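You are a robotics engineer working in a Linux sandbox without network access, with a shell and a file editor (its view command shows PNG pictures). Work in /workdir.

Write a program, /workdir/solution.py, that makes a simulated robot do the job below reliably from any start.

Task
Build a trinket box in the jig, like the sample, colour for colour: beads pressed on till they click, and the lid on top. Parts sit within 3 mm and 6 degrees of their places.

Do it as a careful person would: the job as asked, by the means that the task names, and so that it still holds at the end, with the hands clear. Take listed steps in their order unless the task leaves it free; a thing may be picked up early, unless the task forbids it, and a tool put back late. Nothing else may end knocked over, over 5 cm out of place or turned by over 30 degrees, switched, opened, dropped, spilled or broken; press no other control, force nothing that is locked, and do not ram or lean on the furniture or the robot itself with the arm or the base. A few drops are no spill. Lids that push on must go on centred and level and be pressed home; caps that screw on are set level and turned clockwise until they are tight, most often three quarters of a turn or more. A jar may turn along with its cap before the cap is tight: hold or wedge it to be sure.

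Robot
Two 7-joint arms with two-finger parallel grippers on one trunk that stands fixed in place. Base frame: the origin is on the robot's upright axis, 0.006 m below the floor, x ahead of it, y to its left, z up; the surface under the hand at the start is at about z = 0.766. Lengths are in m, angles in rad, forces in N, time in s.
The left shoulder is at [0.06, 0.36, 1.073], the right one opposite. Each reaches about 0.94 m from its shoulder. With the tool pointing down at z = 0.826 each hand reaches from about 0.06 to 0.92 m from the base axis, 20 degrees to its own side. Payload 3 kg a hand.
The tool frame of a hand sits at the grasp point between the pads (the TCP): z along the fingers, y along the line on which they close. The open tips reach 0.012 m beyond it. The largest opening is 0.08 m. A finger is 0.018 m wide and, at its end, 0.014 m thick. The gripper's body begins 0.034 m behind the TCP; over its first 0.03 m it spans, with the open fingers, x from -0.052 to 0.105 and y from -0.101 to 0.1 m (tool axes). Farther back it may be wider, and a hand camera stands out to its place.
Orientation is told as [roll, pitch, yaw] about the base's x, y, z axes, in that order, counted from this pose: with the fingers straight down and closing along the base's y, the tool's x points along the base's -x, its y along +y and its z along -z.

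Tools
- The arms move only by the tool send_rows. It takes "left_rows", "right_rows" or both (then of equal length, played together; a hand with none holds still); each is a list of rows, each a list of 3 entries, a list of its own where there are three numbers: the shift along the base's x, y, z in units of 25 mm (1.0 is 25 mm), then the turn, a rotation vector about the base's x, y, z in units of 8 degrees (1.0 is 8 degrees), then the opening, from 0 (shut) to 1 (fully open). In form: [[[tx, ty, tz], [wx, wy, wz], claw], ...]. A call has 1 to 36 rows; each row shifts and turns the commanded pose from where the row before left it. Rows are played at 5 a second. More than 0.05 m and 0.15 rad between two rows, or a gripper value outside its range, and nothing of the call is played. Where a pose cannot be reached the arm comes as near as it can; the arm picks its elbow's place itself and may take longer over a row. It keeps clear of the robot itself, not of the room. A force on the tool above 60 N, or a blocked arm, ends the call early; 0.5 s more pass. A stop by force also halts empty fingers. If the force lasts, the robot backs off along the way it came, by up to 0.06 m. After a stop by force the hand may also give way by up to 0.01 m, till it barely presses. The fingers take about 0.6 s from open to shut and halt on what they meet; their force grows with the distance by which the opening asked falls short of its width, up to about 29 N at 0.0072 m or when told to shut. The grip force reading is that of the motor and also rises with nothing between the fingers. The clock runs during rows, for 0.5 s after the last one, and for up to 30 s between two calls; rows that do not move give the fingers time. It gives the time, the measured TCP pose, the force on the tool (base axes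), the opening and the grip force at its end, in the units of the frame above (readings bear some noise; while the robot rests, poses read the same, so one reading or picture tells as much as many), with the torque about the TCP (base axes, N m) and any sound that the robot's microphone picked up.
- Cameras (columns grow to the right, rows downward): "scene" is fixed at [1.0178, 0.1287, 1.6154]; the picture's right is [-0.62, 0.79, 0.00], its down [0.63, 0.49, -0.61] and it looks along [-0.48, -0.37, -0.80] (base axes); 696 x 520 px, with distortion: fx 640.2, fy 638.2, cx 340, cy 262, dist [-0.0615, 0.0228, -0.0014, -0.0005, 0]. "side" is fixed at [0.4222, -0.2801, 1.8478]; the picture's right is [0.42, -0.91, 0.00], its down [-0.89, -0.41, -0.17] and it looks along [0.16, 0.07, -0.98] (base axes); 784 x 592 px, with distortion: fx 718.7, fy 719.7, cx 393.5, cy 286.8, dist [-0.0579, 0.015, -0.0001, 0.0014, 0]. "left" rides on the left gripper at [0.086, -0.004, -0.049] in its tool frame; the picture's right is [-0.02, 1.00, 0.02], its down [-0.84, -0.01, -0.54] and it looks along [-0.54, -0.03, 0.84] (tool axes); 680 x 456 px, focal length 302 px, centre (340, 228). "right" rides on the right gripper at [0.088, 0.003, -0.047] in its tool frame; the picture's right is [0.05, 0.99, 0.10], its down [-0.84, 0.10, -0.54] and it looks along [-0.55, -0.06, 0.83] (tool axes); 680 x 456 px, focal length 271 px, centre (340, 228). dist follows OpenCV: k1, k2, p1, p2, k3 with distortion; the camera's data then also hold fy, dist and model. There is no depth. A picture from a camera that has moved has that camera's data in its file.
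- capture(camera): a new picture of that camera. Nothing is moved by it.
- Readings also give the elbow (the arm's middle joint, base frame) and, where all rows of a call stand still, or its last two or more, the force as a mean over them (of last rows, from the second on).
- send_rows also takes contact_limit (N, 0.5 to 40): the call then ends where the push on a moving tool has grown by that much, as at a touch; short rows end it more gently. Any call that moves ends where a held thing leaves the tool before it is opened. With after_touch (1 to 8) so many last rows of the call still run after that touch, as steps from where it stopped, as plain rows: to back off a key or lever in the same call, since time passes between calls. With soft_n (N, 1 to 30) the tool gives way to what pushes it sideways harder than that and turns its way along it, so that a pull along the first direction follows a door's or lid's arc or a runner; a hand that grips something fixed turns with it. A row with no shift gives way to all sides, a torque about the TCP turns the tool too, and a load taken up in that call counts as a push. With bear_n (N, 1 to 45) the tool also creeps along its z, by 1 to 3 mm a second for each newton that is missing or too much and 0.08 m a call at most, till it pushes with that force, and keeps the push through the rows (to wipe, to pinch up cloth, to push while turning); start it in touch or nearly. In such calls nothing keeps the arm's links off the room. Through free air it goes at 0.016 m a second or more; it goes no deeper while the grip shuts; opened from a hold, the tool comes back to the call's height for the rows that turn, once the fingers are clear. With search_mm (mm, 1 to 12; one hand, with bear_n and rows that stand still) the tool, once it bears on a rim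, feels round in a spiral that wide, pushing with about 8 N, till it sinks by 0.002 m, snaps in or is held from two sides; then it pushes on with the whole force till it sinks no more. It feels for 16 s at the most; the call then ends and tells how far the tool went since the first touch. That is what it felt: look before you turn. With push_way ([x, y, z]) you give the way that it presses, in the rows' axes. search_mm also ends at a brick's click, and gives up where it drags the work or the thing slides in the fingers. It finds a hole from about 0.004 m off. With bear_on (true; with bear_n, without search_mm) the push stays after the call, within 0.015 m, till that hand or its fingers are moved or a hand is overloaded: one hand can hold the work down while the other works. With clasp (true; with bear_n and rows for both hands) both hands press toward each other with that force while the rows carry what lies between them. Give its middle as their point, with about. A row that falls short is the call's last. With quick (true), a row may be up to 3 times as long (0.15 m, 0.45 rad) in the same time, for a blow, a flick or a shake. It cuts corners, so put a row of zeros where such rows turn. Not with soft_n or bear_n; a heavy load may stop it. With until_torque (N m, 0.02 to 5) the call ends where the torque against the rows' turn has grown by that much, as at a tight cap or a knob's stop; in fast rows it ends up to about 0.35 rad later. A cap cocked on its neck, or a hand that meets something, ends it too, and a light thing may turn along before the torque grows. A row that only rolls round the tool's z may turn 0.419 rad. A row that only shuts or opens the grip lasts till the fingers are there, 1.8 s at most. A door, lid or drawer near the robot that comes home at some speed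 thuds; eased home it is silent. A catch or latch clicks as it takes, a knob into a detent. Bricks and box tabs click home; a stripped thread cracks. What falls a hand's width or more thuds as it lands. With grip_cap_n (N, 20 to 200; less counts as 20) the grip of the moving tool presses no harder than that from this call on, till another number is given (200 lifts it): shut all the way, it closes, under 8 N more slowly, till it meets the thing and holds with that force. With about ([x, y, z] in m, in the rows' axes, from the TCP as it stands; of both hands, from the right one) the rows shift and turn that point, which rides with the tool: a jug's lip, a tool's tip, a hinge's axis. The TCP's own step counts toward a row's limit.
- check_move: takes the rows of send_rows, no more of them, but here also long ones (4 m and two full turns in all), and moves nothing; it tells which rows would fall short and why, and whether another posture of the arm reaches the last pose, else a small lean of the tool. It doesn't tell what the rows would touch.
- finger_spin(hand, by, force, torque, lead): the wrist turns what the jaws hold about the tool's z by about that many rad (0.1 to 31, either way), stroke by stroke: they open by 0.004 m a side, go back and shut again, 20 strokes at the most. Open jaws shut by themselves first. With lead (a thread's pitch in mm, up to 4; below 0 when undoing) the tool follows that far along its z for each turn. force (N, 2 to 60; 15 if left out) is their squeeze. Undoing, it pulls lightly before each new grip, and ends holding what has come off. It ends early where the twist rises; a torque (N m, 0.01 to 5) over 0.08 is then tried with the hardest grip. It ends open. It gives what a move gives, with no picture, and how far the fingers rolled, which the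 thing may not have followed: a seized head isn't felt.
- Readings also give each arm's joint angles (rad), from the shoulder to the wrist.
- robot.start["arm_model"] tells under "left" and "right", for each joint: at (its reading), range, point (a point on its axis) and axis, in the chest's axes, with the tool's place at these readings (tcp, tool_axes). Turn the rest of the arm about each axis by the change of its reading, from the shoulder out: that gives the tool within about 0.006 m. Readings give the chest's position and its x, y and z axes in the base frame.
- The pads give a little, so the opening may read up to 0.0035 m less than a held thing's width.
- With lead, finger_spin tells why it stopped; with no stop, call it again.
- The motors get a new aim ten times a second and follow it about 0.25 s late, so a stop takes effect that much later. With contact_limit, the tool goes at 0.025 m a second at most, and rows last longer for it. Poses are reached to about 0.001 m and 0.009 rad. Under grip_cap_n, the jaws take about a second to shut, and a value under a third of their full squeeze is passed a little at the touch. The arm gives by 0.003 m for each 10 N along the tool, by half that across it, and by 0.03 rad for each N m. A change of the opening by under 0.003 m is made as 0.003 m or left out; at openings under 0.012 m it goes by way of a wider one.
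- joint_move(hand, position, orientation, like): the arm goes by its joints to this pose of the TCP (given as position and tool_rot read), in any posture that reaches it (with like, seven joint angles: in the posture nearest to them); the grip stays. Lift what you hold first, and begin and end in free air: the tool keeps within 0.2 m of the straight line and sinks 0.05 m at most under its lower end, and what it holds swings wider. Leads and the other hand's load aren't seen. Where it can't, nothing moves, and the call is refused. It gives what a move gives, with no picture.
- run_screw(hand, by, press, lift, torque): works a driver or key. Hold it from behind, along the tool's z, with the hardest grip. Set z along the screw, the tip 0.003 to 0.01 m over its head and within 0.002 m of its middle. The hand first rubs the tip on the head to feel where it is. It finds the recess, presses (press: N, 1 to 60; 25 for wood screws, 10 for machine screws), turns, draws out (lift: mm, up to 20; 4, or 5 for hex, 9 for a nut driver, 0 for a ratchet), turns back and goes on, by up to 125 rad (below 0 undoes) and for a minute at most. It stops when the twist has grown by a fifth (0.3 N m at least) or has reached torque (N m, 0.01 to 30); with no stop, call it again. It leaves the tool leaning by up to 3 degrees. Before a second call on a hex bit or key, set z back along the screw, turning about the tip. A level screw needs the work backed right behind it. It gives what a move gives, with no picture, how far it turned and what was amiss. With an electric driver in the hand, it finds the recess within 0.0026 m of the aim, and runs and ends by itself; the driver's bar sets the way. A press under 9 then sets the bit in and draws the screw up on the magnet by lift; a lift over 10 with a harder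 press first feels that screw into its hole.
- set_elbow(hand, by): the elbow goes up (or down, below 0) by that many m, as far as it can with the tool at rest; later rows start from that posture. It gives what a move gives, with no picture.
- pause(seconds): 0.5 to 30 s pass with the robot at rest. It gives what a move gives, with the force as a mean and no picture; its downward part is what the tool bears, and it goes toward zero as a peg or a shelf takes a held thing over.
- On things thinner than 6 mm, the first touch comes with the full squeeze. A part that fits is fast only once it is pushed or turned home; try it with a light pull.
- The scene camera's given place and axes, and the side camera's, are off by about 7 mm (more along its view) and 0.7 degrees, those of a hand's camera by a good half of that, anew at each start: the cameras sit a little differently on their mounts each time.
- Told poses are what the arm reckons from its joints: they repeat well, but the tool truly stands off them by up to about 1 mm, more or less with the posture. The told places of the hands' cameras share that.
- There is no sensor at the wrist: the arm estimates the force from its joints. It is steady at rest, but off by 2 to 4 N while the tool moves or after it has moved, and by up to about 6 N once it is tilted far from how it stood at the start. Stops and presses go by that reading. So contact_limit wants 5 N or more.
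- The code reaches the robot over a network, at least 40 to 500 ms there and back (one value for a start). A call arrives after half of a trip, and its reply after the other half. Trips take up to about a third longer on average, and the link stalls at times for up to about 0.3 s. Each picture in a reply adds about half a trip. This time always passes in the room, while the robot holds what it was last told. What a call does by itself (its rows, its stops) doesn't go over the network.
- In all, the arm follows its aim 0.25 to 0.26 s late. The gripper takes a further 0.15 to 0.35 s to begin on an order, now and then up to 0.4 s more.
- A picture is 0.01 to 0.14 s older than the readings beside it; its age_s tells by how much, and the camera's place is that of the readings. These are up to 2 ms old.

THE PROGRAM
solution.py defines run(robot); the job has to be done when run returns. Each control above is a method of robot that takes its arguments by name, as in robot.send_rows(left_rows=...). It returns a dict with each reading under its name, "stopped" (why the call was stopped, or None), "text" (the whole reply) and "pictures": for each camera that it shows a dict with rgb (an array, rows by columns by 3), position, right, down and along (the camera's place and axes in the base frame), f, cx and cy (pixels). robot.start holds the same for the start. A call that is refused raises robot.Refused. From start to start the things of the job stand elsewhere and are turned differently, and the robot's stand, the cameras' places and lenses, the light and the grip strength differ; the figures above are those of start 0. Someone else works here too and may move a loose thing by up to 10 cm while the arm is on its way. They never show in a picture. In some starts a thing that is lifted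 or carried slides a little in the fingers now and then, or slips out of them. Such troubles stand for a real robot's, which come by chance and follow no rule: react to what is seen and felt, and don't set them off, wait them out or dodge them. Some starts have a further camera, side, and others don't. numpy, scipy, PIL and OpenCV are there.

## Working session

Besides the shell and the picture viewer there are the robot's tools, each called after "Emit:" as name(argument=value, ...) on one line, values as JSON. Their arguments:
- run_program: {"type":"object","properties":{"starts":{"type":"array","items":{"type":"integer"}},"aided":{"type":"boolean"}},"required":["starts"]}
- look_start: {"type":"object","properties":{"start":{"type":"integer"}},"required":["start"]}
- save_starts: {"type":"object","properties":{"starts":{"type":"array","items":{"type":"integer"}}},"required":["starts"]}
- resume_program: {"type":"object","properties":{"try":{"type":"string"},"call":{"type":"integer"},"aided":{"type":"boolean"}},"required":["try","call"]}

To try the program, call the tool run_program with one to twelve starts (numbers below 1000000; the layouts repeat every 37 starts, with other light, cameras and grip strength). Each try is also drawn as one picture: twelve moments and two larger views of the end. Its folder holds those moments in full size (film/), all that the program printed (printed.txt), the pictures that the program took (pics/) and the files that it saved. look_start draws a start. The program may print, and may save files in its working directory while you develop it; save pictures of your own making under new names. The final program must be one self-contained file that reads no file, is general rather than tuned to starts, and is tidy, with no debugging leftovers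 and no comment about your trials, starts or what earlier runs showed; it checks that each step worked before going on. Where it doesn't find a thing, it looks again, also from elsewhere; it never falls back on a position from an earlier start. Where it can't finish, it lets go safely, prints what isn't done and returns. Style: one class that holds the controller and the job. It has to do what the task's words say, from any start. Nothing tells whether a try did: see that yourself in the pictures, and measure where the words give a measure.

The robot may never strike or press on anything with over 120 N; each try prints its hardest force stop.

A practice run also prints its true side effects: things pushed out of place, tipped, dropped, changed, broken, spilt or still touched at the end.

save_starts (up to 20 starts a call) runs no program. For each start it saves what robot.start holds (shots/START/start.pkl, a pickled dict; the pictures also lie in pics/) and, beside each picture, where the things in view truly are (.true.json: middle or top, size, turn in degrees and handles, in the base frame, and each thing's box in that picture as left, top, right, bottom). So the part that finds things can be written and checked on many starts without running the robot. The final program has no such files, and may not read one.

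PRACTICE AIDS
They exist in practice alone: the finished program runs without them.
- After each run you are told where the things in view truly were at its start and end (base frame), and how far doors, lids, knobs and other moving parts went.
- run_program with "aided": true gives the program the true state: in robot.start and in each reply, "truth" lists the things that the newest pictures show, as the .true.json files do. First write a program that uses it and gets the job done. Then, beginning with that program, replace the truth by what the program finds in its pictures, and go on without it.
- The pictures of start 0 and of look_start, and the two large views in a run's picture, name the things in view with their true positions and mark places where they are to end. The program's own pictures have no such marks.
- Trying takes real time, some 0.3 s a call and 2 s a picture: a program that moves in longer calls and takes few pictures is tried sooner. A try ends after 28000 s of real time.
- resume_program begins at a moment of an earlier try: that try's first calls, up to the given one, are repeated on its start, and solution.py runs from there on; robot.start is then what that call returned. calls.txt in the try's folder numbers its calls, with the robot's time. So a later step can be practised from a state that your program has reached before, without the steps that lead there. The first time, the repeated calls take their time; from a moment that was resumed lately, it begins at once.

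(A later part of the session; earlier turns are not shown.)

```bash
cd /workdir && cat src/c_shapes.py src/d_vision.py
```

```text
# ---------------------------------------------------------------- drawings
# A drawing has edges that a camera can see, and solids (boxes) that hide edges and block the hand.
# An edge is a 'line' through its points, or the outline ('hull') of the convex body they span.

def ring(radius, z, stretch=0.0):
    """A closed level circle; with stretch, its two halves are drawn apart along x."""
    angle = (np.arange(25) + 0.5) * 15 * DEG
    return np.c_[radius * np.cos(angle) + stretch * np.sign(np.cos(angle)),
                 radius * np.sin(angle), np.full(25, z)]


def turned(profile):
    return 'hull', np.vstack([ring(radius, z) for radius, z in profile])


def rectangle(x, y, z):
    return 'line', np.array([[x[i], y[j], z] for i, j in ((0, 0), (1, 0), (1, 1), (0, 1), (0, 0))], float)


def assembled(pieces):
    """One drawing from (drawing, pose) pairs."""
    return Record(edges=[(kind, apply(at, points)) for piece, at in pieces for kind, points in piece.edges],
                  solids=[(at @ middle, half) for piece, at in pieces for middle, half in piece.solids])


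def bar_drawing(drilled=True):
    top = ring(BAR_WIDTH / 2, BAR_HEIGHT, (BAR_LENGTH - BAR_WIDTH) / 2)
    edges = [('line', top)]
    if drilled:
        edges += [('hull', np.vstack([top, top * (1, 1, 0)]))]
        edges += [('line', ring(2.55, BAR_HEIGHT) + (x, 0, 0)) for x in (-HOLE, HOLE)] * 3
    return Record(edges=edges, solids=[block((-55.5, 55.5), (-7.1, 7.1), (0, BAR_HEIGHT))])


def bead_drawing():
    profile = [(7.1, 0), (8.2, 2.6), (8.7, 5.5), (8.9, 8.5), (8.7, 12), (8, 14.6), (6.2, 16.7), (4, 17.4)]
    return Record(edges=[turned(profile)], solids=[block((-7, 7), (-7, 7), (0, 15))])


def lid_drawing():
    half = LID_WIDTH / 2
    edges = [('line', np.array([[-52, y, LID_TOP], [52, y, LID_TOP]])) for y in (-half, half)]
    tip = np.roll(ring(4.7, LID_TOP, 52.2)[:24], 5, axis=0)[:10]
    edges += [('line', tip * (end, 1, 1) + (0, (stick - 3.5) * 9.14, 0)) for stick in range(8) for end in (-1, 1)]
    edges += [turned([(8.3, LID_TOP), (8.8, 26), (7.3, KNOB_TOP)])]
    return Record(edges=edges, solids=[block((-56, 56), (-half, half), (0, LID_TOP)),
                                       block((-6, 6), (-6, 6), (0, KNOB_TOP - 1))])


def floor_drawing():
    """The stick floor with its two sills, which run along x, and its four dowels."""
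    seams = [('line', np.array([[x, -40, FLOOR_TOP], [x, 40, FLOOR_TOP]])) for x in (np.arange(10) - 4.5) * 10.22]
    sticks = Record(edges=seams, solids=[block((-56, 56), (-56, 56), (0, FLOOR_TOP))])
    dowel = Record(edges=[turned([(2.3, SILL_TOP), (2.3, 72), (0.85, DOWEL_TOP)])],
                   solids=[block((-1.5, 1.5), (-1.5, 1.5), (0, 72)), block((-0.5, 0.5), (-0.5, 0.5), (72, 76))])
    return assembled([(sticks, pose())]
                     + [(bar_drawing(drilled=False), pose((0, y, FLOOR_TOP))) for y in (-HOLE, HOLE)]
                     + [(dowel, pose((x, y, 0))) for x, y in product((-HOLE, HOLE), repeat=2)])


def jig_drawing():
    span = (-BOARD, BOARD)
    board = Record(edges=[rectangle(span, span, 0.4)], solids=[block(span, span, (0, 0.3))])
    x, y = (58.3, BOARD), (-30.2, 30.2)
    fence = Record(edges=[rectangle(x, y, FLOOR_TOP)], solids=[block(x, y, (0, FLOOR_TOP))])
    return assembled([(board, pose())] + [(fence, pose(yaw=side * np.pi / 2)) for side in range(4)])


def bar_seat(layer, side):
    """Where a bar belongs on the floor; the lowest layer lies across the sills."""
    return pose(yaw=(layer + 1) % 2 * np.pi / 2) @ pose((0, side * HOLE, SILL_TOP + layer * BAR_HEIGHT))


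BEAD_SEATS = [pose((x, y, WALL_TOP)) for x, y in product((HOLE, -HOLE), repeat=2)]
LID_SEAT = pose((0, 0, WALL_TOP - LID_CLEAT), np.pi / 2)


def sample_drawing():
    walls = Record(edges=[], solids=[block((-56, 56), (-56, 56), (0, WALL_TOP - 1)), block((-60, 60), (-60, 60), (-CARD, 3))])
    return assembled([(walls, pose()), (lid_drawing(), LID_SEAT)] + [(bead_drawing(), seat) for seat in BEAD_SEATS])


def edgewise_bar_drawing():
    bar = bar_drawing()
    return assembled([(Record(edges=bar.edges[1:2], solids=bar.solids), pose((0, BAR_HEIGHT / 2, BAR_WIDTH / 2), roll=np.pi / 2))])


LYING = pose((-BEAD_HEIGHT / 2, 0, BEAD_RADIUS), pitch=np.pi / 2)
DRAWINGS = {'bar': bar_drawing(), 'bead': bead_drawing(), 'lid': lid_drawing(),
            'edgewise bar': edgewise_bar_drawing(), 'lying bead': assembled([(bead_drawing(), LYING)]),
            'floor': floor_drawing(), 'jig': jig_drawing(), 'sample': sample_drawing()}


def finger_blocks(gap):
    """The fingers in the tool's frame: pad, elbow and root of each."""
    steps = ((0.009, 0, 0.014, -0.006, 0.012), (0.01, 0.009, 0.02, -0.014, -0.006), (0.011, 0.012, 0.026, -0.034, -0.014))
    return [block((-half, half), (side * (gap / 2 + inner), side * (gap / 2 + outer)), (back, front))
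            for side in (-1, 1) for half, inner, outer, back, front in steps]


HAND_BLOCKS = [block((-0.019, 0.019), (-0.102, 0.102), (-0.06, -0.034)),     # gripper body
               block((-0.028, 0.028), (-0.104, 0.104), (-0.11, -0.055)),
               block((-0.053, -0.02), (-0.018, 0.018), (-0.082, -0.043)),    # box on its back
               block((0.07, 0.117), (-0.022, 0.022), (-0.085, -0.046)),      # camera
               block((0.02, 0.08), (-0.01, 0.01), (-0.1, -0.066)),           # its bracket
               block((-0.05, 0.05), (-0.05, 0.05), (-0.25, -0.1))]           # flange
HAND_CORNERS = np.vstack([corners(box) for box in HAND_BLOCKS + finger_blocks(0.02)])


# ---------------------------------------------------------------- pictures

def view_of(picture):
    """A picture with its camera's pose and lens."""
    frame = pose(picture['position'])
    frame[:3, :3] = Rotation.from_matrix(np.c_[picture['right'], picture['down'], picture['along']]).as_matrix()
    rgb = np.asarray(picture['rgb'], np.float32)
    return Record(rgb=rgb, frame=frame, focal=np.array([picture['f'], picture.get('fy', picture['f'])]),
                  centre=np.array([picture['cx'], picture['cy']]), bulge=picture.get('dist', (0, 0))[:2],
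                  clear=np.ones(rgb.shape[:2], np.float32), in_front=[])


def pixels(view, in_camera):
    flat = in_camera[..., :2] / np.maximum(in_camera[..., 2:], 0.005)
    square = np.minimum((flat ** 2).sum(-1, keepdims=True), 1)
    return flat * (1 + view.bulge[0] * square + view.bulge[1] * square ** 2) * view.focal + view.centre


def project(view, points):
    return pixels(view, apply(inv(view.frame), points))


def read(image, at):
    """An image's values at a 2-d array of pixel positions; zero outside of it."""
    return cv2.remap(image, at.astype(np.float32), None, cv2.INTER_LINEAR)


def read_at(view, image, points):
    return read(image, project(view, points)[None])[0]


def blanked(view, boxes, margin):
    """The part of a picture that is clear of the hand and of these boxes."""
    mask = view.clear.copy()
    for box in boxes:
        cv2.fillConvexPoly(mask, cv2.convexHull(project(view, corners(box, margin)).round().astype(np.int32)), 0)
    return mask


def level_grid(area, z, step):
    x, y = np.meshgrid(np.arange(*area[0], step), np.arange(*area[1], step), indexing='ij')
    return np.dstack([x, y, np.full_like(x, z)])


def around(frame, distance):
    return [(middle - distance, middle + distance) for middle in frame[:2, 3]]


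def tints(rgb):
    """Redness and yellowness, which hardly depend on brightness."""
    red, green, blue = np.moveaxis(np.log(rgb + 0.06), -1, 0)
    return red - green, (red + green) / 2 - blue


def paper_colour(view, grid):
    """The commonest pale colour at a grid of points: that of the paper on the table."""
    at = project(view, grid)
    seen = read(view.rgb, at)[read(view.clear, at) > 0.99]
    if len(seen) < 200:
        seen = view.rgb[::4, ::4].reshape(-1, 3)
    seen = seen[seen.sum(1) >= np.percentile(seen.sum(1), 35)]
    red, yellow = tints(seen / 200)
    count, reds, yellows = np.histogram2d(red, yellow, 60, [(-0.45, 0.45)] * 2)
    i, j = np.unravel_index(cv2.GaussianBlur(count, (0, 0), 1.5).argmax(), count.shape)
    off = np.hypot(red - reds[i:i + 2].mean(), yellow - yellows[j:j + 2].mean())
    return np.median(seen[off <= max(0.04, off.min())], axis=0)


def sort_colours(view, paper):
    """Balance a picture on the paper's colour and mark the kit's colours in it."""
    view.balanced = view.rgb / paper.astype(np.float32)
    smooth = cv2.GaussianBlur(view.balanced, (0, 0), 0.8)
    red, yellow = tints(smooth)
    hue, depth = np.arctan2(yellow, red) / DEG, np.hypot(red, yellow)
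    ranges = {'red': (-62, 38, 0.17), 'green': (112, 175, 0.3), 'plain': (52, 108, 0.17), 'bead': (68, 104, 0.62)}
    view.colours = {name: ((hue > low) & (hue <= high) & (depth > least)).astype(np.float32)
                    for name, (low, high, least) in ranges.items()}
    view.colours['paper'] = ((depth < 0.14) & (smooth.mean(2) > 0.45)).astype(np.float32)


def pinkness(balanced):
    """Above zero for pink and below it for purple, also where a picture is too bright."""
    red, green, blue = np.moveaxis(np.log(balanced + 0.06), -1, 0)
    return green - blue + 1.5 * (red - blue) + 0.33


# ---------------------------------------------------------------- finding by colour

def patch(length, width, at=(0, 0)):
    """Points that fill a rectangle."""
    x, y = np.meshgrid(np.arange(0.5, length) - length / 2, np.arange(0.5, width) - width / 2)
    return np.c_[x.ravel(), y.ravel()] + at


def disc(outer, inner=0, at=(0, 0)):
    points = patch(2 * outer, 2 * outer)
    return points[(norm(points, axis=1) < outer) & (norm(points, axis=1) >= inner)] + at


def both_sides(points):
    return np.vstack([points, -points])


def bar_pattern(colour):
    """A pattern lists (colour, points, weight): where a thing seen from above has a colour, and where not."""
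    return [(colour, patch(108, 10), 1), (colour, both_sides(patch(100, 5, (0, 14))), -0.45),
            (colour, both_sides(patch(8, 12, (63, 0))), -0.25)]


BEAD_PATTERN = [('bead', disc(7), 0.6), ('bead', disc(17, 12), -0.6), ('plain', disc(7), 0.4), ('plain', disc(17, 12), -0.4)]
LID_PATTERN = [('red', disc(21), 0.5), ('plain', both_sides(patch(26, 70, (42, 0))), 0.5),
               ('plain', both_sides(patch(110, 8, (0, 44))), -0.2), ('plain', both_sides(patch(8, 70, (64, 0))), -0.2)]
SAMPLE_PATTERN = [('red', disc(21), 0.35), ('plain', both_sides(patch(26, 70, (42, 0))), 0.2),
                  ('bead', np.vstack([disc(6, at=seat[:2, 3]) for seat in BEAD_SEATS]), 0.45),
                  ('bead', both_sides(patch(60, 10, (0, HOLE))), -0.3)]
JIG_PATTERN = [('plain', patch(140, 140), 0.5), ('red', disc(25), -1),
               ('plain', both_sides(np.vstack([patch(140, 10, (0, 66)), patch(10, 140, (66, 0))])), 0.5),
               ('plain', both_sides(np.vstack([patch(160, 10, (0, 79)), patch(10, 160, (79, 0))])), -1)]

# For each kind and tone: the pattern, its height, the step of its turns, the room that one takes, and how many there are.
SOUGHT = {('lid', None): (LID_PATTERN, LID_TOP, 6, (70, 50), 1),
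          ('bar', 'red'): (bar_pattern('red'), 7, 4, (80, 11), 4),
          ('bar', 'green'): (bar_pattern('green'), 7, 4, (80, 11), 2),
          ('bar', 'plain'): (bar_pattern('plain'), 7, 4, (80, 11), 2),
          ('bead', None): (BEAD_PATTERN, 9, 180, (13, 13), 4)}


def tone_of(colour):
    return 'red' if colour in ('pink', 'purple') else colour


def match(view, pattern, area, z, scale, yaws, mask=None, step=2 * MM):
    """How well a pattern fits at each place of a level area: the places, scores and best turns."""
    grid = level_grid(area, z, step)
    at = project(view, grid)
    mask = view.clear if mask is None else mask
    maps = {colour: read(view.colours[colour] * mask, at) for colour, _, _ in pattern}
    half = int(max(norm(points, axis=1).max() for _, points, _ in pattern) * scale / step) + 2
    scores = []
    for yaw in yaws:
        kernels = {colour: np.zeros((2 * half + 1,) * 2, np.float32) for colour in maps}
        for colour, points, weight in pattern:
            cells = np.round(points @ pose(yaw=yaw)[:2, :2].T * scale / step).astype(int) + half
            np.add.at(kernels[colour], tuple(cells.T), weight / len(points))
        scores.append(sum(cv2.filter2D(maps[colour], -1, kernels[colour], borderType=cv2.BORDER_CONSTANT)
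                          for colour in maps))
    return grid, np.max(scores, 0), np.asarray(yaws)[np.argmax(scores, 0)]


def peaks(matched, least, spacing, most):
    """The best matches as (score, pose); none lies within another's spacing (along it, across it)."""
    grid, score, yaw = matched
    found = []
    while len(found) < most and score.max() > least:
        best = np.unravel_index(score.argmax(), score.shape)
        found.append((float(score[best]), pose(grid[best], yaw[best])))
        score = np.where((abs(apply(inv(found[-1][1]), grid)[..., :2]) < spacing).all(-1), 0, score)
    return found


def match_in_space(views, masks, pattern, scale, seeds, spread):
    """The score and pose at which a pattern fits several pictures best: a random search from some level poses."""
    chance = np.random.default_rng(0)
    terms = [(view, cv2.GaussianBlur(view.colours[colour] * mask, (0, 0), 2), chance.permutation(points)[:60] * scale, weight)
             for (view, mask), (colour, points, weight) in product(zip(views, masks), pattern)]
    best = np.array([[*seed[:3, 3], yaw_of(seed), 0, 0] for seed in seeds])
    for width in np.geomspace(1, 0.05, 16):
        tries = np.vstack([best] + [best + chance.normal(size=best.shape) * spread * width for _ in range(40)])
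        axes = Rotation.from_euler('ZYX', tries[:, 3:]).as_matrix().transpose(0, 2, 1)[:, :2]
        score = sum(weight * read(image, project(view, tries[:, None, :3] + points @ axes)).mean(1)
                    for view, image, points, weight in terms) / len(views)
        best = tries[np.argsort(-score)[:25]]
    return score.max(), pose(best[0, :3], *best[0, 3:])


# ---------------------------------------------------------------- measuring by edges

def hidden_by(boxes, points, eye, slack):
    """Which points have one of the boxes between them and the eye, farther off than slack."""
    hidden = np.zeros(len(points), bool)
    for middle, half in boxes:
        into = inv(middle)
        start = apply(into, points)
        way = apply(into, eye) - start
        way = way / norm(way, axis=1, keepdims=True) + 1e-12
        a, b = (-half - start) / way, (half - start) / way
        hidden |= np.maximum(np.minimum(a, b).max(1), slack) < np.maximum(a, b).min(1)
    return hidden


def visible_edges(view, drawing, to_camera, spacing):
    """Points along the edges that the camera sees, and the edges' directions in the picture."""
    points, ahead = [], []
    for kind, line in drawing.edges:
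        if kind == 'hull':
            hull = cv2.convexHull(pixels(view, apply(to_camera, line)).astype(np.float32), returnPoints=False)
            line = line[np.append(hull, hull[0])]
        run = np.r_[0, np.cumsum(norm(np.diff(line, axis=0), axis=1))]
        stops = np.arange(spacing / 2, run[-1] - 0.05, spacing)
        for out, at in ((points, stops), (ahead, stops + 0.05)):
            out.append(np.column_stack([np.interp(at, run, column) for column in line.T]))
    points, ahead = np.vstack(points), np.vstack(ahead)
    in_camera = apply(to_camera, points)
    at = pixels(view, in_camera)
    keep = ((at > 4) & (at < np.array(view.clear.shape[::-1]) - 5)).all(1)
    keep &= ~hidden_by(view.in_front, in_camera, np.zeros(3), 0)
    if len(drawing.solids) > 1:
        keep &= ~hidden_by(drawing.solids, points, inv(to_camera)[:3, 3], 0.8)
    along = pixels(view, apply(to_camera, ahead[keep])) - at[keep]
    return points[keep], along / (norm(along, axis=1, keepdims=True) + 1e-12)


def edge_profiles(shots, x, spread, offsets, spacing):
    """For each edge point: how it moves across its edge with the unknowns, and the contrast along that way."""
    slopes, contrasts = [np.zeros((0, len(x)))], [np.zeros((0, len(offsets)))]
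    for view, drawing, place in shots:
        points, along = visible_edges(view, drawing, place(x), spacing)
        if not len(points):
            continue
        at = pixels(view, apply(place(x), points))
        across = along[:, ::-1] * (-1, 1)
        slopes.append(np.column_stack([((pixels(view, apply(place(x + step), points)) - at) * across).sum(1) * 100
                                       for step in np.diag(spread) / 100]))
        line = at[:, None] + across[:, None] * offsets[:, None]
        line = np.clip(line, 1, np.array(view.clear.shape[::-1]) - 2)
        colour = sum(read(view.balanced, line + side * along[:, None]) for side in (-1, 0, 1)) / 3
        change = gaussian_filter1d(colour, 1.3, axis=1, order=1) / (offsets[1] - offsets[0])
        contrasts.append(norm(change - 0.5 * change.mean(2, keepdims=True), axis=2))
    return np.vstack(slopes), np.vstack(contrasts)


def edginess(contrast):
    return contrast ** 2 / (contrast ** 2 + 0.025 ** 2)


def search_step(slope, contrast, offsets):
    """The step, in spreads, that lays the most points on edges: a random search that narrows down."""
    chance = np.random.default_rng(0)
    some = chance.permutation(len(slope))[:500]
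    slope, strength = slope[some], np.sqrt(np.minimum(contrast[some], 0.15))
    tries = chance.normal(size=(1500, slope.shape[1]))
    for _ in range(5):
        shift = (tries @ slope.T - offsets[0]) / (offsets[1] - offsets[0])
        blurred = gaussian_filter1d(strength, max(1.0, 0.2 * np.median(shift.std(0))), axis=1)
        score = blurred[np.arange(len(slope)), np.clip(shift.round().astype(int), 0, len(offsets) - 1)].mean(1)
        best = tries[np.argsort(-score * (1 - 0.002 * (tries ** 2).sum(1)))[:30]]
        tries = np.repeat(best, 20, axis=0) + chance.normal(size=(600, 30)) @ (best - best.mean(0)) * 0.08
    return best[:5].mean(0)


def fit(shots, spread, search=10, spacing=1.5):
    """Find the unknowns that lay drawings on the edges in pictures.

    A shot is (view, drawing, place), where place(unknowns) takes the drawing into the camera's frame.
    The unknowns are expected near zero, within their spread. Edges are first sought `search` pixels wide.
    Gives the unknowns and the share of the drawings' edges that was found.
    """
    spread = np.asarray(spread, float)
    x = np.zeros(len(spread))
    if search:
        offsets = np.arange(-search, search + 0.1, 0.5)
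        slope, contrast = edge_profiles(shots, x, spread, offsets, spacing)
        if len(slope) < 12:
            return x, 0.0
        x = search_step(slope, contrast, offsets) * spread
    offsets = np.arange(-5, 5.1, 0.5)
    for reach in (3, 2, 1.5, 1.5):
        slope, contrast = edge_profiles(shots, x, spread, offsets, spacing)
        if len(slope) < 12:
            return x, 0.0
        before, here, after = contrast[:, :-2], contrast[:, 1:-1], contrast[:, 2:]
        merit = here * (here >= before) * (here > after) * np.exp(-(offsets[1:-1] / reach) ** 2)
        pick = np.arange(len(slope)), merit.argmax(1)
        bend = np.minimum(before[pick] - 2 * here[pick] + after[pick], -1e-9)
        found = offsets[1:-1][pick[1]] + 0.25 * np.clip((before[pick] - after[pick]) / bend, -1, 1)
        step = np.zeros(len(x))
        for _ in range(6):
            weight = 0.5 * edginess(here[pick]) / (1 + ((slope @ step - found) * 2 / reach) ** 2) ** 2
            step = np.linalg.solve(slope.T @ (slope * weight[:, None]) + np.eye(len(x)),
                                   slope.T @ (weight * found) - x / spread)
        x = x + step * spread
    return x, float(np.mean(edginess(here[pick]) * (abs(slope @ step - found) < 1)))
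```

```bash
cd /workdir && cat src/e_arm.py src/f_ctrl.py src/g_calib.py
```

```text
# ---------------------------------------------------------------- what an arm can do

def tool_pose(at, yaw, lean=0.0, roll=0.0):
    """The tool pointing down, its camera behind it as seen along yaw; lean raises the camera."""
    return pose(at, yaw, 0, roll) @ pose(pitch=np.pi + lean)


def shoulder(hand):
    return np.array([0.06, 0.36 * SIDE[hand], 1.073])


def bearing(hand, point):
    way = point - shoulder(hand)
    return np.arctan2(way[1], way[0])


def posture(hand, tool):
    """How far the arm is from being stretched, and the angle of its last joint."""
    x, y, z = apply(inv(tool), shoulder(hand)) + (0, 0, TOOL_LENGTH)
    middle = np.mean(TWIST_RANGE)
    return (ARM_LENGTH - np.hypot(np.hypot(x, y) - WRIST_OFFSET, z),
            middle + wrapped(SIDE[hand] * np.arctan2(y, x) - middle))


def strain(hand, tool):
    """A cost that grows near the arm's limits and is infinite beyond them."""
    slack, twist = posture(hand, tool)
    spare = min(twist - TWIST_RANGE[0], TWIST_RANGE[1] - twist)
    if slack < 0 or spare < 0:
        return np.inf
    return 3 * max(0, 1 - slack / 0.012) ** 2 + 2 * max(0, 1 - spare / 0.3) ** 2


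def within_reach(hand, tool, slack=4 * MM):
    """This pose, drawn level toward the shoulder as far as needed."""
    inward = -pose(yaw=bearing(hand, tool[:3, 3]))[:3, 0]
    for _ in range(6):
        tool = shifted(tool, inward * max(0, slack - posture(hand, tool)[0]))
    return tool


def swing_and_turn(hand, tool):
    """The tool's tilt, as a rotation vector, and its yaw, counted the way that the wrist can go."""
    axis = np.cross((0, 0, -1), tool[:3, 2])
    swing = axis / (norm(axis) + 1e-12) * np.arctan2(norm(axis), -tool[2, 2])
    yaw = yaw_of(Rotation.from_rotvec(-swing).as_matrix() @ tool[:3, :3])
    middle = bearing(hand, tool[:3, 3]) + SIDE[hand] * np.mean(TWIST_RANGE)
    return swing, middle + wrapped(yaw - middle)


def glide(hand, start, end, stride):
    """Poses, one a row, that lead from start to end and ease in and out."""
    (swing_a, yaw_a), (swing_b, yaw_b) = swing_and_turn(hand, start), swing_and_turn(hand, end)
    way = end[:3, 3] - start[:3, 3]
    rows = max(norm(way) / stride, np.hypot(norm(swing_b - swing_a), yaw_b - yaw_a) / 0.125)
    steps = np.r_[0.5, np.ones(max(0, int(np.ceil(rows - 1.25)))), 0.5, 0.25]
    poses = []
    for share in np.cumsum(steps) / steps.sum():
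        tool = tool_pose(start[:3, 3] + share * way, yaw_a + share * (yaw_b - yaw_a))
        tool[:3, :3] = Rotation.from_rotvec(swing_a + share * (swing_b - swing_a)).as_matrix() @ tool[:3, :3]
        poses.append(tool)
    return poses


def filled(boxes, step=5 * MM):
    """Points on the sides and tops of boxes."""
    points = []
    for middle, half in boxes:
        grid = np.stack(np.meshgrid(*[np.linspace(-1, 1, int(2 * size / step) + 2) for size in half]), -1)
        points.append(apply(middle, grid[(abs(grid[..., :2]).max(-1) == 1) | (grid[..., 2] == 1)] * half))
    return np.vstack(points)


def clearance(boxes, points):
    """The least distance from points to boxes that lie along the axes."""
    return min(np.sqrt((np.maximum(abs(points - middle[:3, 3]) - half, 0) ** 2).sum(1).min(initial=1.0))
               for middle, half in boxes)


def hand_room(hand, tool, gap, points):
    """The least distance from points to the fingers, the hand and the wrist."""
    local = apply(inv(tool), points)
    x, y, _ = apply(inv(tool), shoulder(hand))
    wrist = np.r_[np.array([x, y]) * WRIST_OFFSET / np.hypot(x, y), -TOOL_LENGTH]
    above = local[local[:, 2] < -0.025]
    return min(clearance(finger_blocks(gap), local[abs(local[:, 0]) < 0.02]), clearance(HAND_BLOCKS, above),
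               norm(above - wrist, axis=1).min(initial=1.0) - 0.085)


def crowding(room):
    """A cost that grows as the hand's room shrinks and is infinite without any."""
    return np.inf if room < 0.5 * MM else 3 * max(0, 1 - room / (5 * MM)) ** 2


NO_WAY = Record(cost=np.inf)


def ranked(options):
    """Those options that can be done, the cheapest first."""
    return sorted((option for option in options if option.cost < np.inf), key=lambda option: option.cost)


def cheapest(options):
    return (ranked(options) + [NO_WAY])[0]


# ---------------------------------------------------------------- grips

def grip(cost, lean, tip_height, offset=0, yaw=0, turns=(0, 180), firm=True, laid=None):
    """The tool's pose in a part's frame, the fingertips so many millimetres over the part's underside.

    The part's turns make no difference to it. A firm grip can fit a part. A part that is to be laid down
    otherwise than it was taken has the grip for that in laid.
    """
    height = tip_height + 12 * np.cos(lean * DEG) + 9 * abs(np.sin(lean * DEG))
    tool = tool_pose((offset * MM, 0, height * MM), yaw * DEG, lean * DEG)
    return Record(cost=cost, tool=tool, turns=turns, firm=firm, laid=laid, name=(lean, tip_height, offset, yaw))


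ALL_ROUND = range(0, 360, 15)
GRIPS = {'bar': [grip(0.05 * abs(lean) + 0.05 * abs(offset - 8), lean, 2, offset, firm=lean >= 0 and 0 < offset < 35)
                 for lean, offset in product((0, 10, 20, 30, 38, 45, -15, -30), (8, 19, 30, 42, -10, -30))],
         'bead': [grip(0.1 * abs(lean), lean, 2, turns=ALL_ROUND, firm=lean >= 0) for lean in (0, 8, 16, 24, 32, 40, -15)],
         'lid': [grip(0.05 * abs(lean - 10), lean, 14, yaw=yaw) for lean, yaw in product((10, 0, 25, 38), range(0, 180, 30))]}
RIGHTING_GRIPS = [grip(0, 45, 2, 2, turns=(0,), laid=grip(0, -22, 1.5, turns=ALL_ROUND)),      # stand a bead up
                  grip(0, -22, 2, -3, turns=(180,), laid=grip(0, 45, 1.5, turns=ALL_ROUND))]
GRIP_WIDTH = {'bar': BAR_WIDTH, 'bead': 2 * BEAD_RADIUS, 'lid': 2 * KNOB_RADIUS}
SKEWS = {'bar': (0, -15, 15, -30, 30), 'bead': (0,), 'lid': (0,)}           # that closing fingers set right
ROLLS = {'bar': sorted(range(-32, 33, 4), key=abs), 'bead': (0,), 'lid': (0,)}   # that the dowels set right
# How far a part may sit off in the fingers: along its own axes, then in yaw, pitch and roll.
PLAY = {kind: np.multiply(play, [MM] * 3 + [DEG] * 3) for kind, play in
        {'bar': (1.5, 0.6, 1.2, 0.4, 2.5, 0.4), 'bead': (1.2, 0.6, 0.4, 0.01, 0.01, 0.01), 'lid': (1.5, 0.6, 1.2, 3, 2, 2)}.items()}


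# ---------------------------------------------------------------- the controller and the job

def loose_part(kind, colour, at, upright=True, astray=False):
    """A part that is still to be fitted. One that is astray does not lie flat on the table."""
    return Record(kind=kind, colour=colour, pose=at, upright=upright, astray=astray)


def alike(a, b):
    return (a.kind, a.colour) == (b.kind, b.colour)


def name_of(part):
    return f'{part.colour} {part.kind}' if part.colour else part.kind


class Mishap(Exception):
    """Something went otherwise than planned."""


class DeadEnd(Mishap):
    """No way is seen to go on."""


class BoxBuilder:
    def __init__(self, robot):
        self.robot = robot
        self.state = robot.start
        self.claw = {hand: 1.0 for hand in SIDE}
        self.aim = {hand: self.tool(hand) for hand in SIDE}
        self.working = 'right'
        self.held = None
        self.clicked = False
        self.told_mount = {hand: inv(self.tool(hand)) @ view_of(robot.start['pictures'][hand]).frame for hand in SIDE}
        self.mount = dict(self.told_mount)
        self.table = ROUGH_TABLE
        self.scale = 0.97 * MM      # metres to a millimetre of the drawings
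        self.jig = None
        self.jig_for = {}           # the jig's pose as each arm reckons it
        self.floor = None
        self.sample = None
        self.loose = []
        self.steps = []
        self.built = []
        self.clutter = np.zeros((0, 3))

    # ------------------------------------------------------------ moving

    def tool(self, hand):
        roll, pitch, yaw = self.state[hand + '_tool_rot']
        return pose(self.state[hand + '_position'], yaw, pitch, roll) @ pose(pitch=np.pi)

    def gap(self, hand):
        return self.state[hand + '_finger_gap']

    def follow(self, hand, poses, rest=0, **options):
        """Send the tool through poses, one a row, and let it rest for some rows. True if nothing stopped it."""
        poses = [self.aim[hand]] + poses
        poses += poses[-1:] * rest
        rows = [[((b[:3, 3] - a[:3, 3]) / ROW_SHIFT).tolist(), (turn_between(a, b) / ROW_TURN).tolist(), self.claw[hand]]
                for a, b in zip(poses, poses[1:])]
        for first in range(0, len(rows), MAX_ROWS):
            try:
                self.state = self.robot.send_rows(**{hand + '_rows': rows[first:first + MAX_ROWS]}, **options)
            except self.robot.Refused as refusal:
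                self.state = dict(self.state, stopped=str(refusal))
            self.clicked |= any(sound in str(self.state.get('heard')) for sound in ('snap', 'click'))
            if self.state['stopped']:
                self.aim[hand] = self.tool(hand)
                return False
        self.aim[hand] = poses[-1]
        return True

    def mend_aim(self, hand):
        """A free tool at rest stands where it was told to, but for the arm's finest step: learn that place from it."""
        aim, tool = self.aim[hand], self.tool(hand)
        shift, turn = tool[:3, 3] - aim[:3, 3], turn_between(aim, tool)
        share = 0.3 if norm(shift) < 1.2 * MM and norm(turn) < 0.6 * DEG else 1.0
        if share == 1: dbg('aim off', (shift * 1000).round(1), (turn / DEG).round(1))
        self.aim[hand] = shifted(aim, share * shift)
        self.aim[hand][:3, :3] = Rotation.from_rotvec(share * turn).as_matrix() @ aim[:3, :3]

    def go(self, hand, path, rest):
        """Follow a path through free air."""
        if not self.follow(hand, path, rest):
            raise Mishap(f'the {hand} arm was stopped: {self.state["stopped"]}')
        if rest > 1:
            self.mend_aim(hand)

    def move(self, hand, to, stride=0.02, rest=2):
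        self.go(hand, glide(hand, self.aim[hand], to, stride), rest)

    def lower(self, hand, to, stride=5 * MM):
        """Go down to a pose, slowly and only until a touch; gives the height that was left."""
        way = self.aim[hand][:3, 3] - to[:3, 3]
        free = self.follow(hand, glide(hand, self.aim[hand], to, stride), 1, contact_limit=TOUCH)
        left = self.tool(hand)[2, 3] - to[2, 3]
        if not free:
            self.aim[hand] = shifted(to, way * np.clip(left / max(way[2], MM), 0, 1))
        return left

    def overhead(self, hand, tool):
        return within_reach(hand, raised(tool, max(0, self.table + TRAVEL_HEIGHT - tool[2, 3])))

    def rise(self, hand, height=TRAVEL_HEIGHT):
        """Go straight up to a height over the table, unless the tool is there already."""
        by = self.table + height - self.aim[hand][2, 3]
        if by > 5 * MM:
            self.go(hand, [within_reach(hand, tool, 0) for tool in glide(hand, self.aim[hand], raised(self.aim[hand], by), 0.016)], 2)

    def change_to(self, hand):
        """Park the other hand, and place the jig by this arm's reckoning."""
        if self.working not in (None, hand):
            self.park(self.working)
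        self.working = hand
        if hand in self.jig_for:
            self.floor = self.jig_for[hand] @ inv(self.jig) @ self.floor
            self.jig, self.table = self.jig_for[hand], self.jig_for[hand][2, 3]

    def travel(self, hand, to):
        """Go up, across above everything, and down to a pose."""
        self.change_to(hand)
        self.rise(hand)
        above = self.overhead(hand, to)
        path = [within_reach(hand, tool) for tool in glide(hand, self.aim[hand], above, 0.036)]
        self.go(hand, path + (glide(hand, above, to, 0.02) if norm(above - to) > 0 else []), 2)

    def park(self, hand):
        self.travel(hand, tool_pose((0.38, 0.42 * SIDE[hand], self.table + 0.27), 0))
        self.working = None

    def set_gap(self, hand, gap):
        self.claw[hand] = gap / FULL_GAP
        self.follow(hand, [], 3)

    # ------------------------------------------------------------ looking

    def sized(self, frame):
        """What takes a drawing's millimetres to a thing at this pose."""
        return frame @ np.diag([self.scale] * 3 + [1])

    def in_metres(self, frame):
        return shifted(frame, frame[:3, 3] * (self.scale - 1))

    def seat_of(self, step):
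        return self.floor @ self.in_metres(step.seat)

    def entry_height(self, step):
        """How far over its seat a part first meets the dowels, or the lid the beads."""
        return ((WALL_TOP + BEAD_HEIGHT if step.kind == 'lid' else DOWEL_TOP) - step.seat[2, 3]) * self.scale

    def developed(self, camera, picture):
        """A picture with its camera's calibrated pose, what the hand hides of it, and its colours."""
        view = view_of(picture)
        if camera in SIDE:
            view.tool = view.frame @ inv(self.told_mount[camera])
            view.frame = view.tool @ self.mount[camera]
            blocks = finger_blocks(self.gap(camera)) + HAND_BLOCKS[:1]
            view.in_front = [(inv(self.mount[camera]) @ middle, half + MM) for middle, half in blocks]
            view.clear = blanked(view, [(view.tool @ middle, half) for middle, half in blocks], 2 * MM)
        grid = level_grid(WORK_AREA, self.table, 4 * MM) if self.jig is None else apply(self.jig, level_grid(PAPER, 0, 3 * MM))
        sort_colours(view, paper_colour(view, grid))
        return view

    def look(self, camera):
        return self.developed(camera, self.robot.capture(camera=camera)['pictures'][camera])

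    def look_at(self, hand, point, tool, height=TRAVEL_HEIGHT):
        """With the tool turned as given, take a picture that has a point well clear of the open fingers."""
        self.claw[hand] = 1.0
        tool = raised(tool, self.table + height - tool[2, 3])
        camera = tool @ self.mount[hand]
        ray = camera[:3, :3] @ (0, -0.2, 1)
        hit = camera[:3, 3] + ray * (point[2] - camera[2, 3]) / ray[2]
        self.travel(hand, within_reach(hand, shifted(tool, point - hit)))
        return self.look(hand)

    # ------------------------------------------------------------ the jig and the cameras

    def jig_candidates(self, views):
        """Places that look like the jig in these pictures, the likeliest first."""
        votes = 0
        for view in views:
            grid, score, _ = match(view, JIG_PATTERN, WORK_AREA, self.table, self.scale,
                                   np.arange(-45, 45, 10) * DEG, step=5 * MM)
            votes = votes + cv2.dilate(np.maximum(score, 0), np.ones((7, 7))) ** 3
        votes = cv2.GaussianBlur(votes, (0, 0), 2)
        return [at for _, at in peaks((grid, votes, votes * 0), 0.03, (0.1, 0.1), 3)]

    def jig_in(self, view, near):
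        """The floor's pose by one picture, and the share of its edges that bear it out."""
        guesses = []
        for z in self.table + np.arange(-0.032, 0.025, 0.006):
            guesses += peaks(match(view, JIG_PATTERN, around(near, 0.15), z, self.scale, np.arange(-45, 45, 3) * DEG),
                             0.3, (0.1, 0.1), 1)
        results = [(None, 0.0)]
        drawing = assembled([(DRAWINGS['floor'], pose()), (DRAWINGS['jig'], pose())])
        for (_, guess), turn in product(sorted(guesses, key=lambda found: -found[0])[:3], (0, np.pi / 2)):
            def at(x):
                return guess @ pose(x[:3], turn + x[3])
            x, share = fit([(view, drawing, lambda x: inv(view.frame) @ self.sized(at(x)))],
                           [2 * MM, 2 * MM, 4 * MM, 1.5 * DEG], spacing=3)
            results.append((at(x), share))
        return max(results, key=lambda result: result[1])

    def calibrate(self, hand, near, twist):
        """Look at the jig from five sides; find the camera's mounting, the jig's pose and the kit's size."""
        sights = []
        for turn, lean, height in ((0, 0, 0.27), (-70, 20, 0.14), (0, 0, 0.115), (90, -10, 0.125), (170, 35, 0.13)):
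            yaw = bearing(hand, near[:3, 3]) - SIDE[hand] * (turn + twist) * DEG
            view = self.look_at(hand, near[:3, 3], tool_pose(near[:3, 3], yaw, lean * DEG), height)
            floor, share = self.jig_in(view, near)
            if share > 0.55:
                sights.append((view, floor))
                near = floor
            elif not sights and share < 0.35:
                break
        if len(sights) < 4:
            return False

        def solved(x):
            return self.mount[hand] @ nudge(x[:6]), near @ pose(x[6:9], x[9]), self.scale * (1 + x[10])

        def place(x, view):
            mount, floor, scale = solved(x)
            return inv(view.tool @ mount) @ floor @ np.diag([scale] * 3 + [1])

        def misfit(x):
            marks = corners(block((-HOLE, HOLE), (-HOLE, HOLE), (0, SILL_TOP)))
            return np.r_[np.ravel([pixels(view, apply(place(x, view), marks)) - project(view, apply(self.sized(floor), marks))
                                   for view, floor in sights]), x / spread]

        spread = np.r_[[5 * MM] * 3, [0.5 * DEG] * 3, [10 * MM] * 3, DEG, 0.04]
        drawing = assembled([(DRAWINGS['floor'], pose()), (DRAWINGS['jig'], pose())])
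        rough = least_squares(misfit, spread * 0, x_scale=spread).x
        fine, share = fit([(view, drawing, lambda x, view=view: place(rough + x, view)) for view, _ in sights], spread, search=0)
        dbg('calib', hand, share, (rough + fine) / np.r_[[MM] * 3, [DEG] * 3, [MM] * 3, DEG, 1], fine / np.r_[[MM] * 3, [DEG] * 3, [MM] * 3, DEG, 1])
        if share > 0.55:
            self.mount[hand], self.jig, self.scale = solved(rough + fine)
            self.jig_for[hand], self.floor, self.table = self.jig, self.jig, self.jig[2, 3]
        return share > 0.55

    def find_jig(self, hand):
        """Calibrate a hand on the jig; if that fails, look for the jig from other places."""
        views = [self.developed(*item) for item in self.robot.start['pictures'].items()]
        for twist in (0, 20, -20):
            if any(self.calibrate(hand, near, twist) for near in (self.jig_candidates(views) if self.jig is None else [self.jig])):
                return
            points = [np.array([0.68, y, self.table]) for y in (-0.25, -0.1, 0.05)]
            views = [self.look_at(hand, point, tool_pose(point, twist * DEG), 0.3) for point in points] + [self.look('scene')]
        raise Mishap('the jig was not found')
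```

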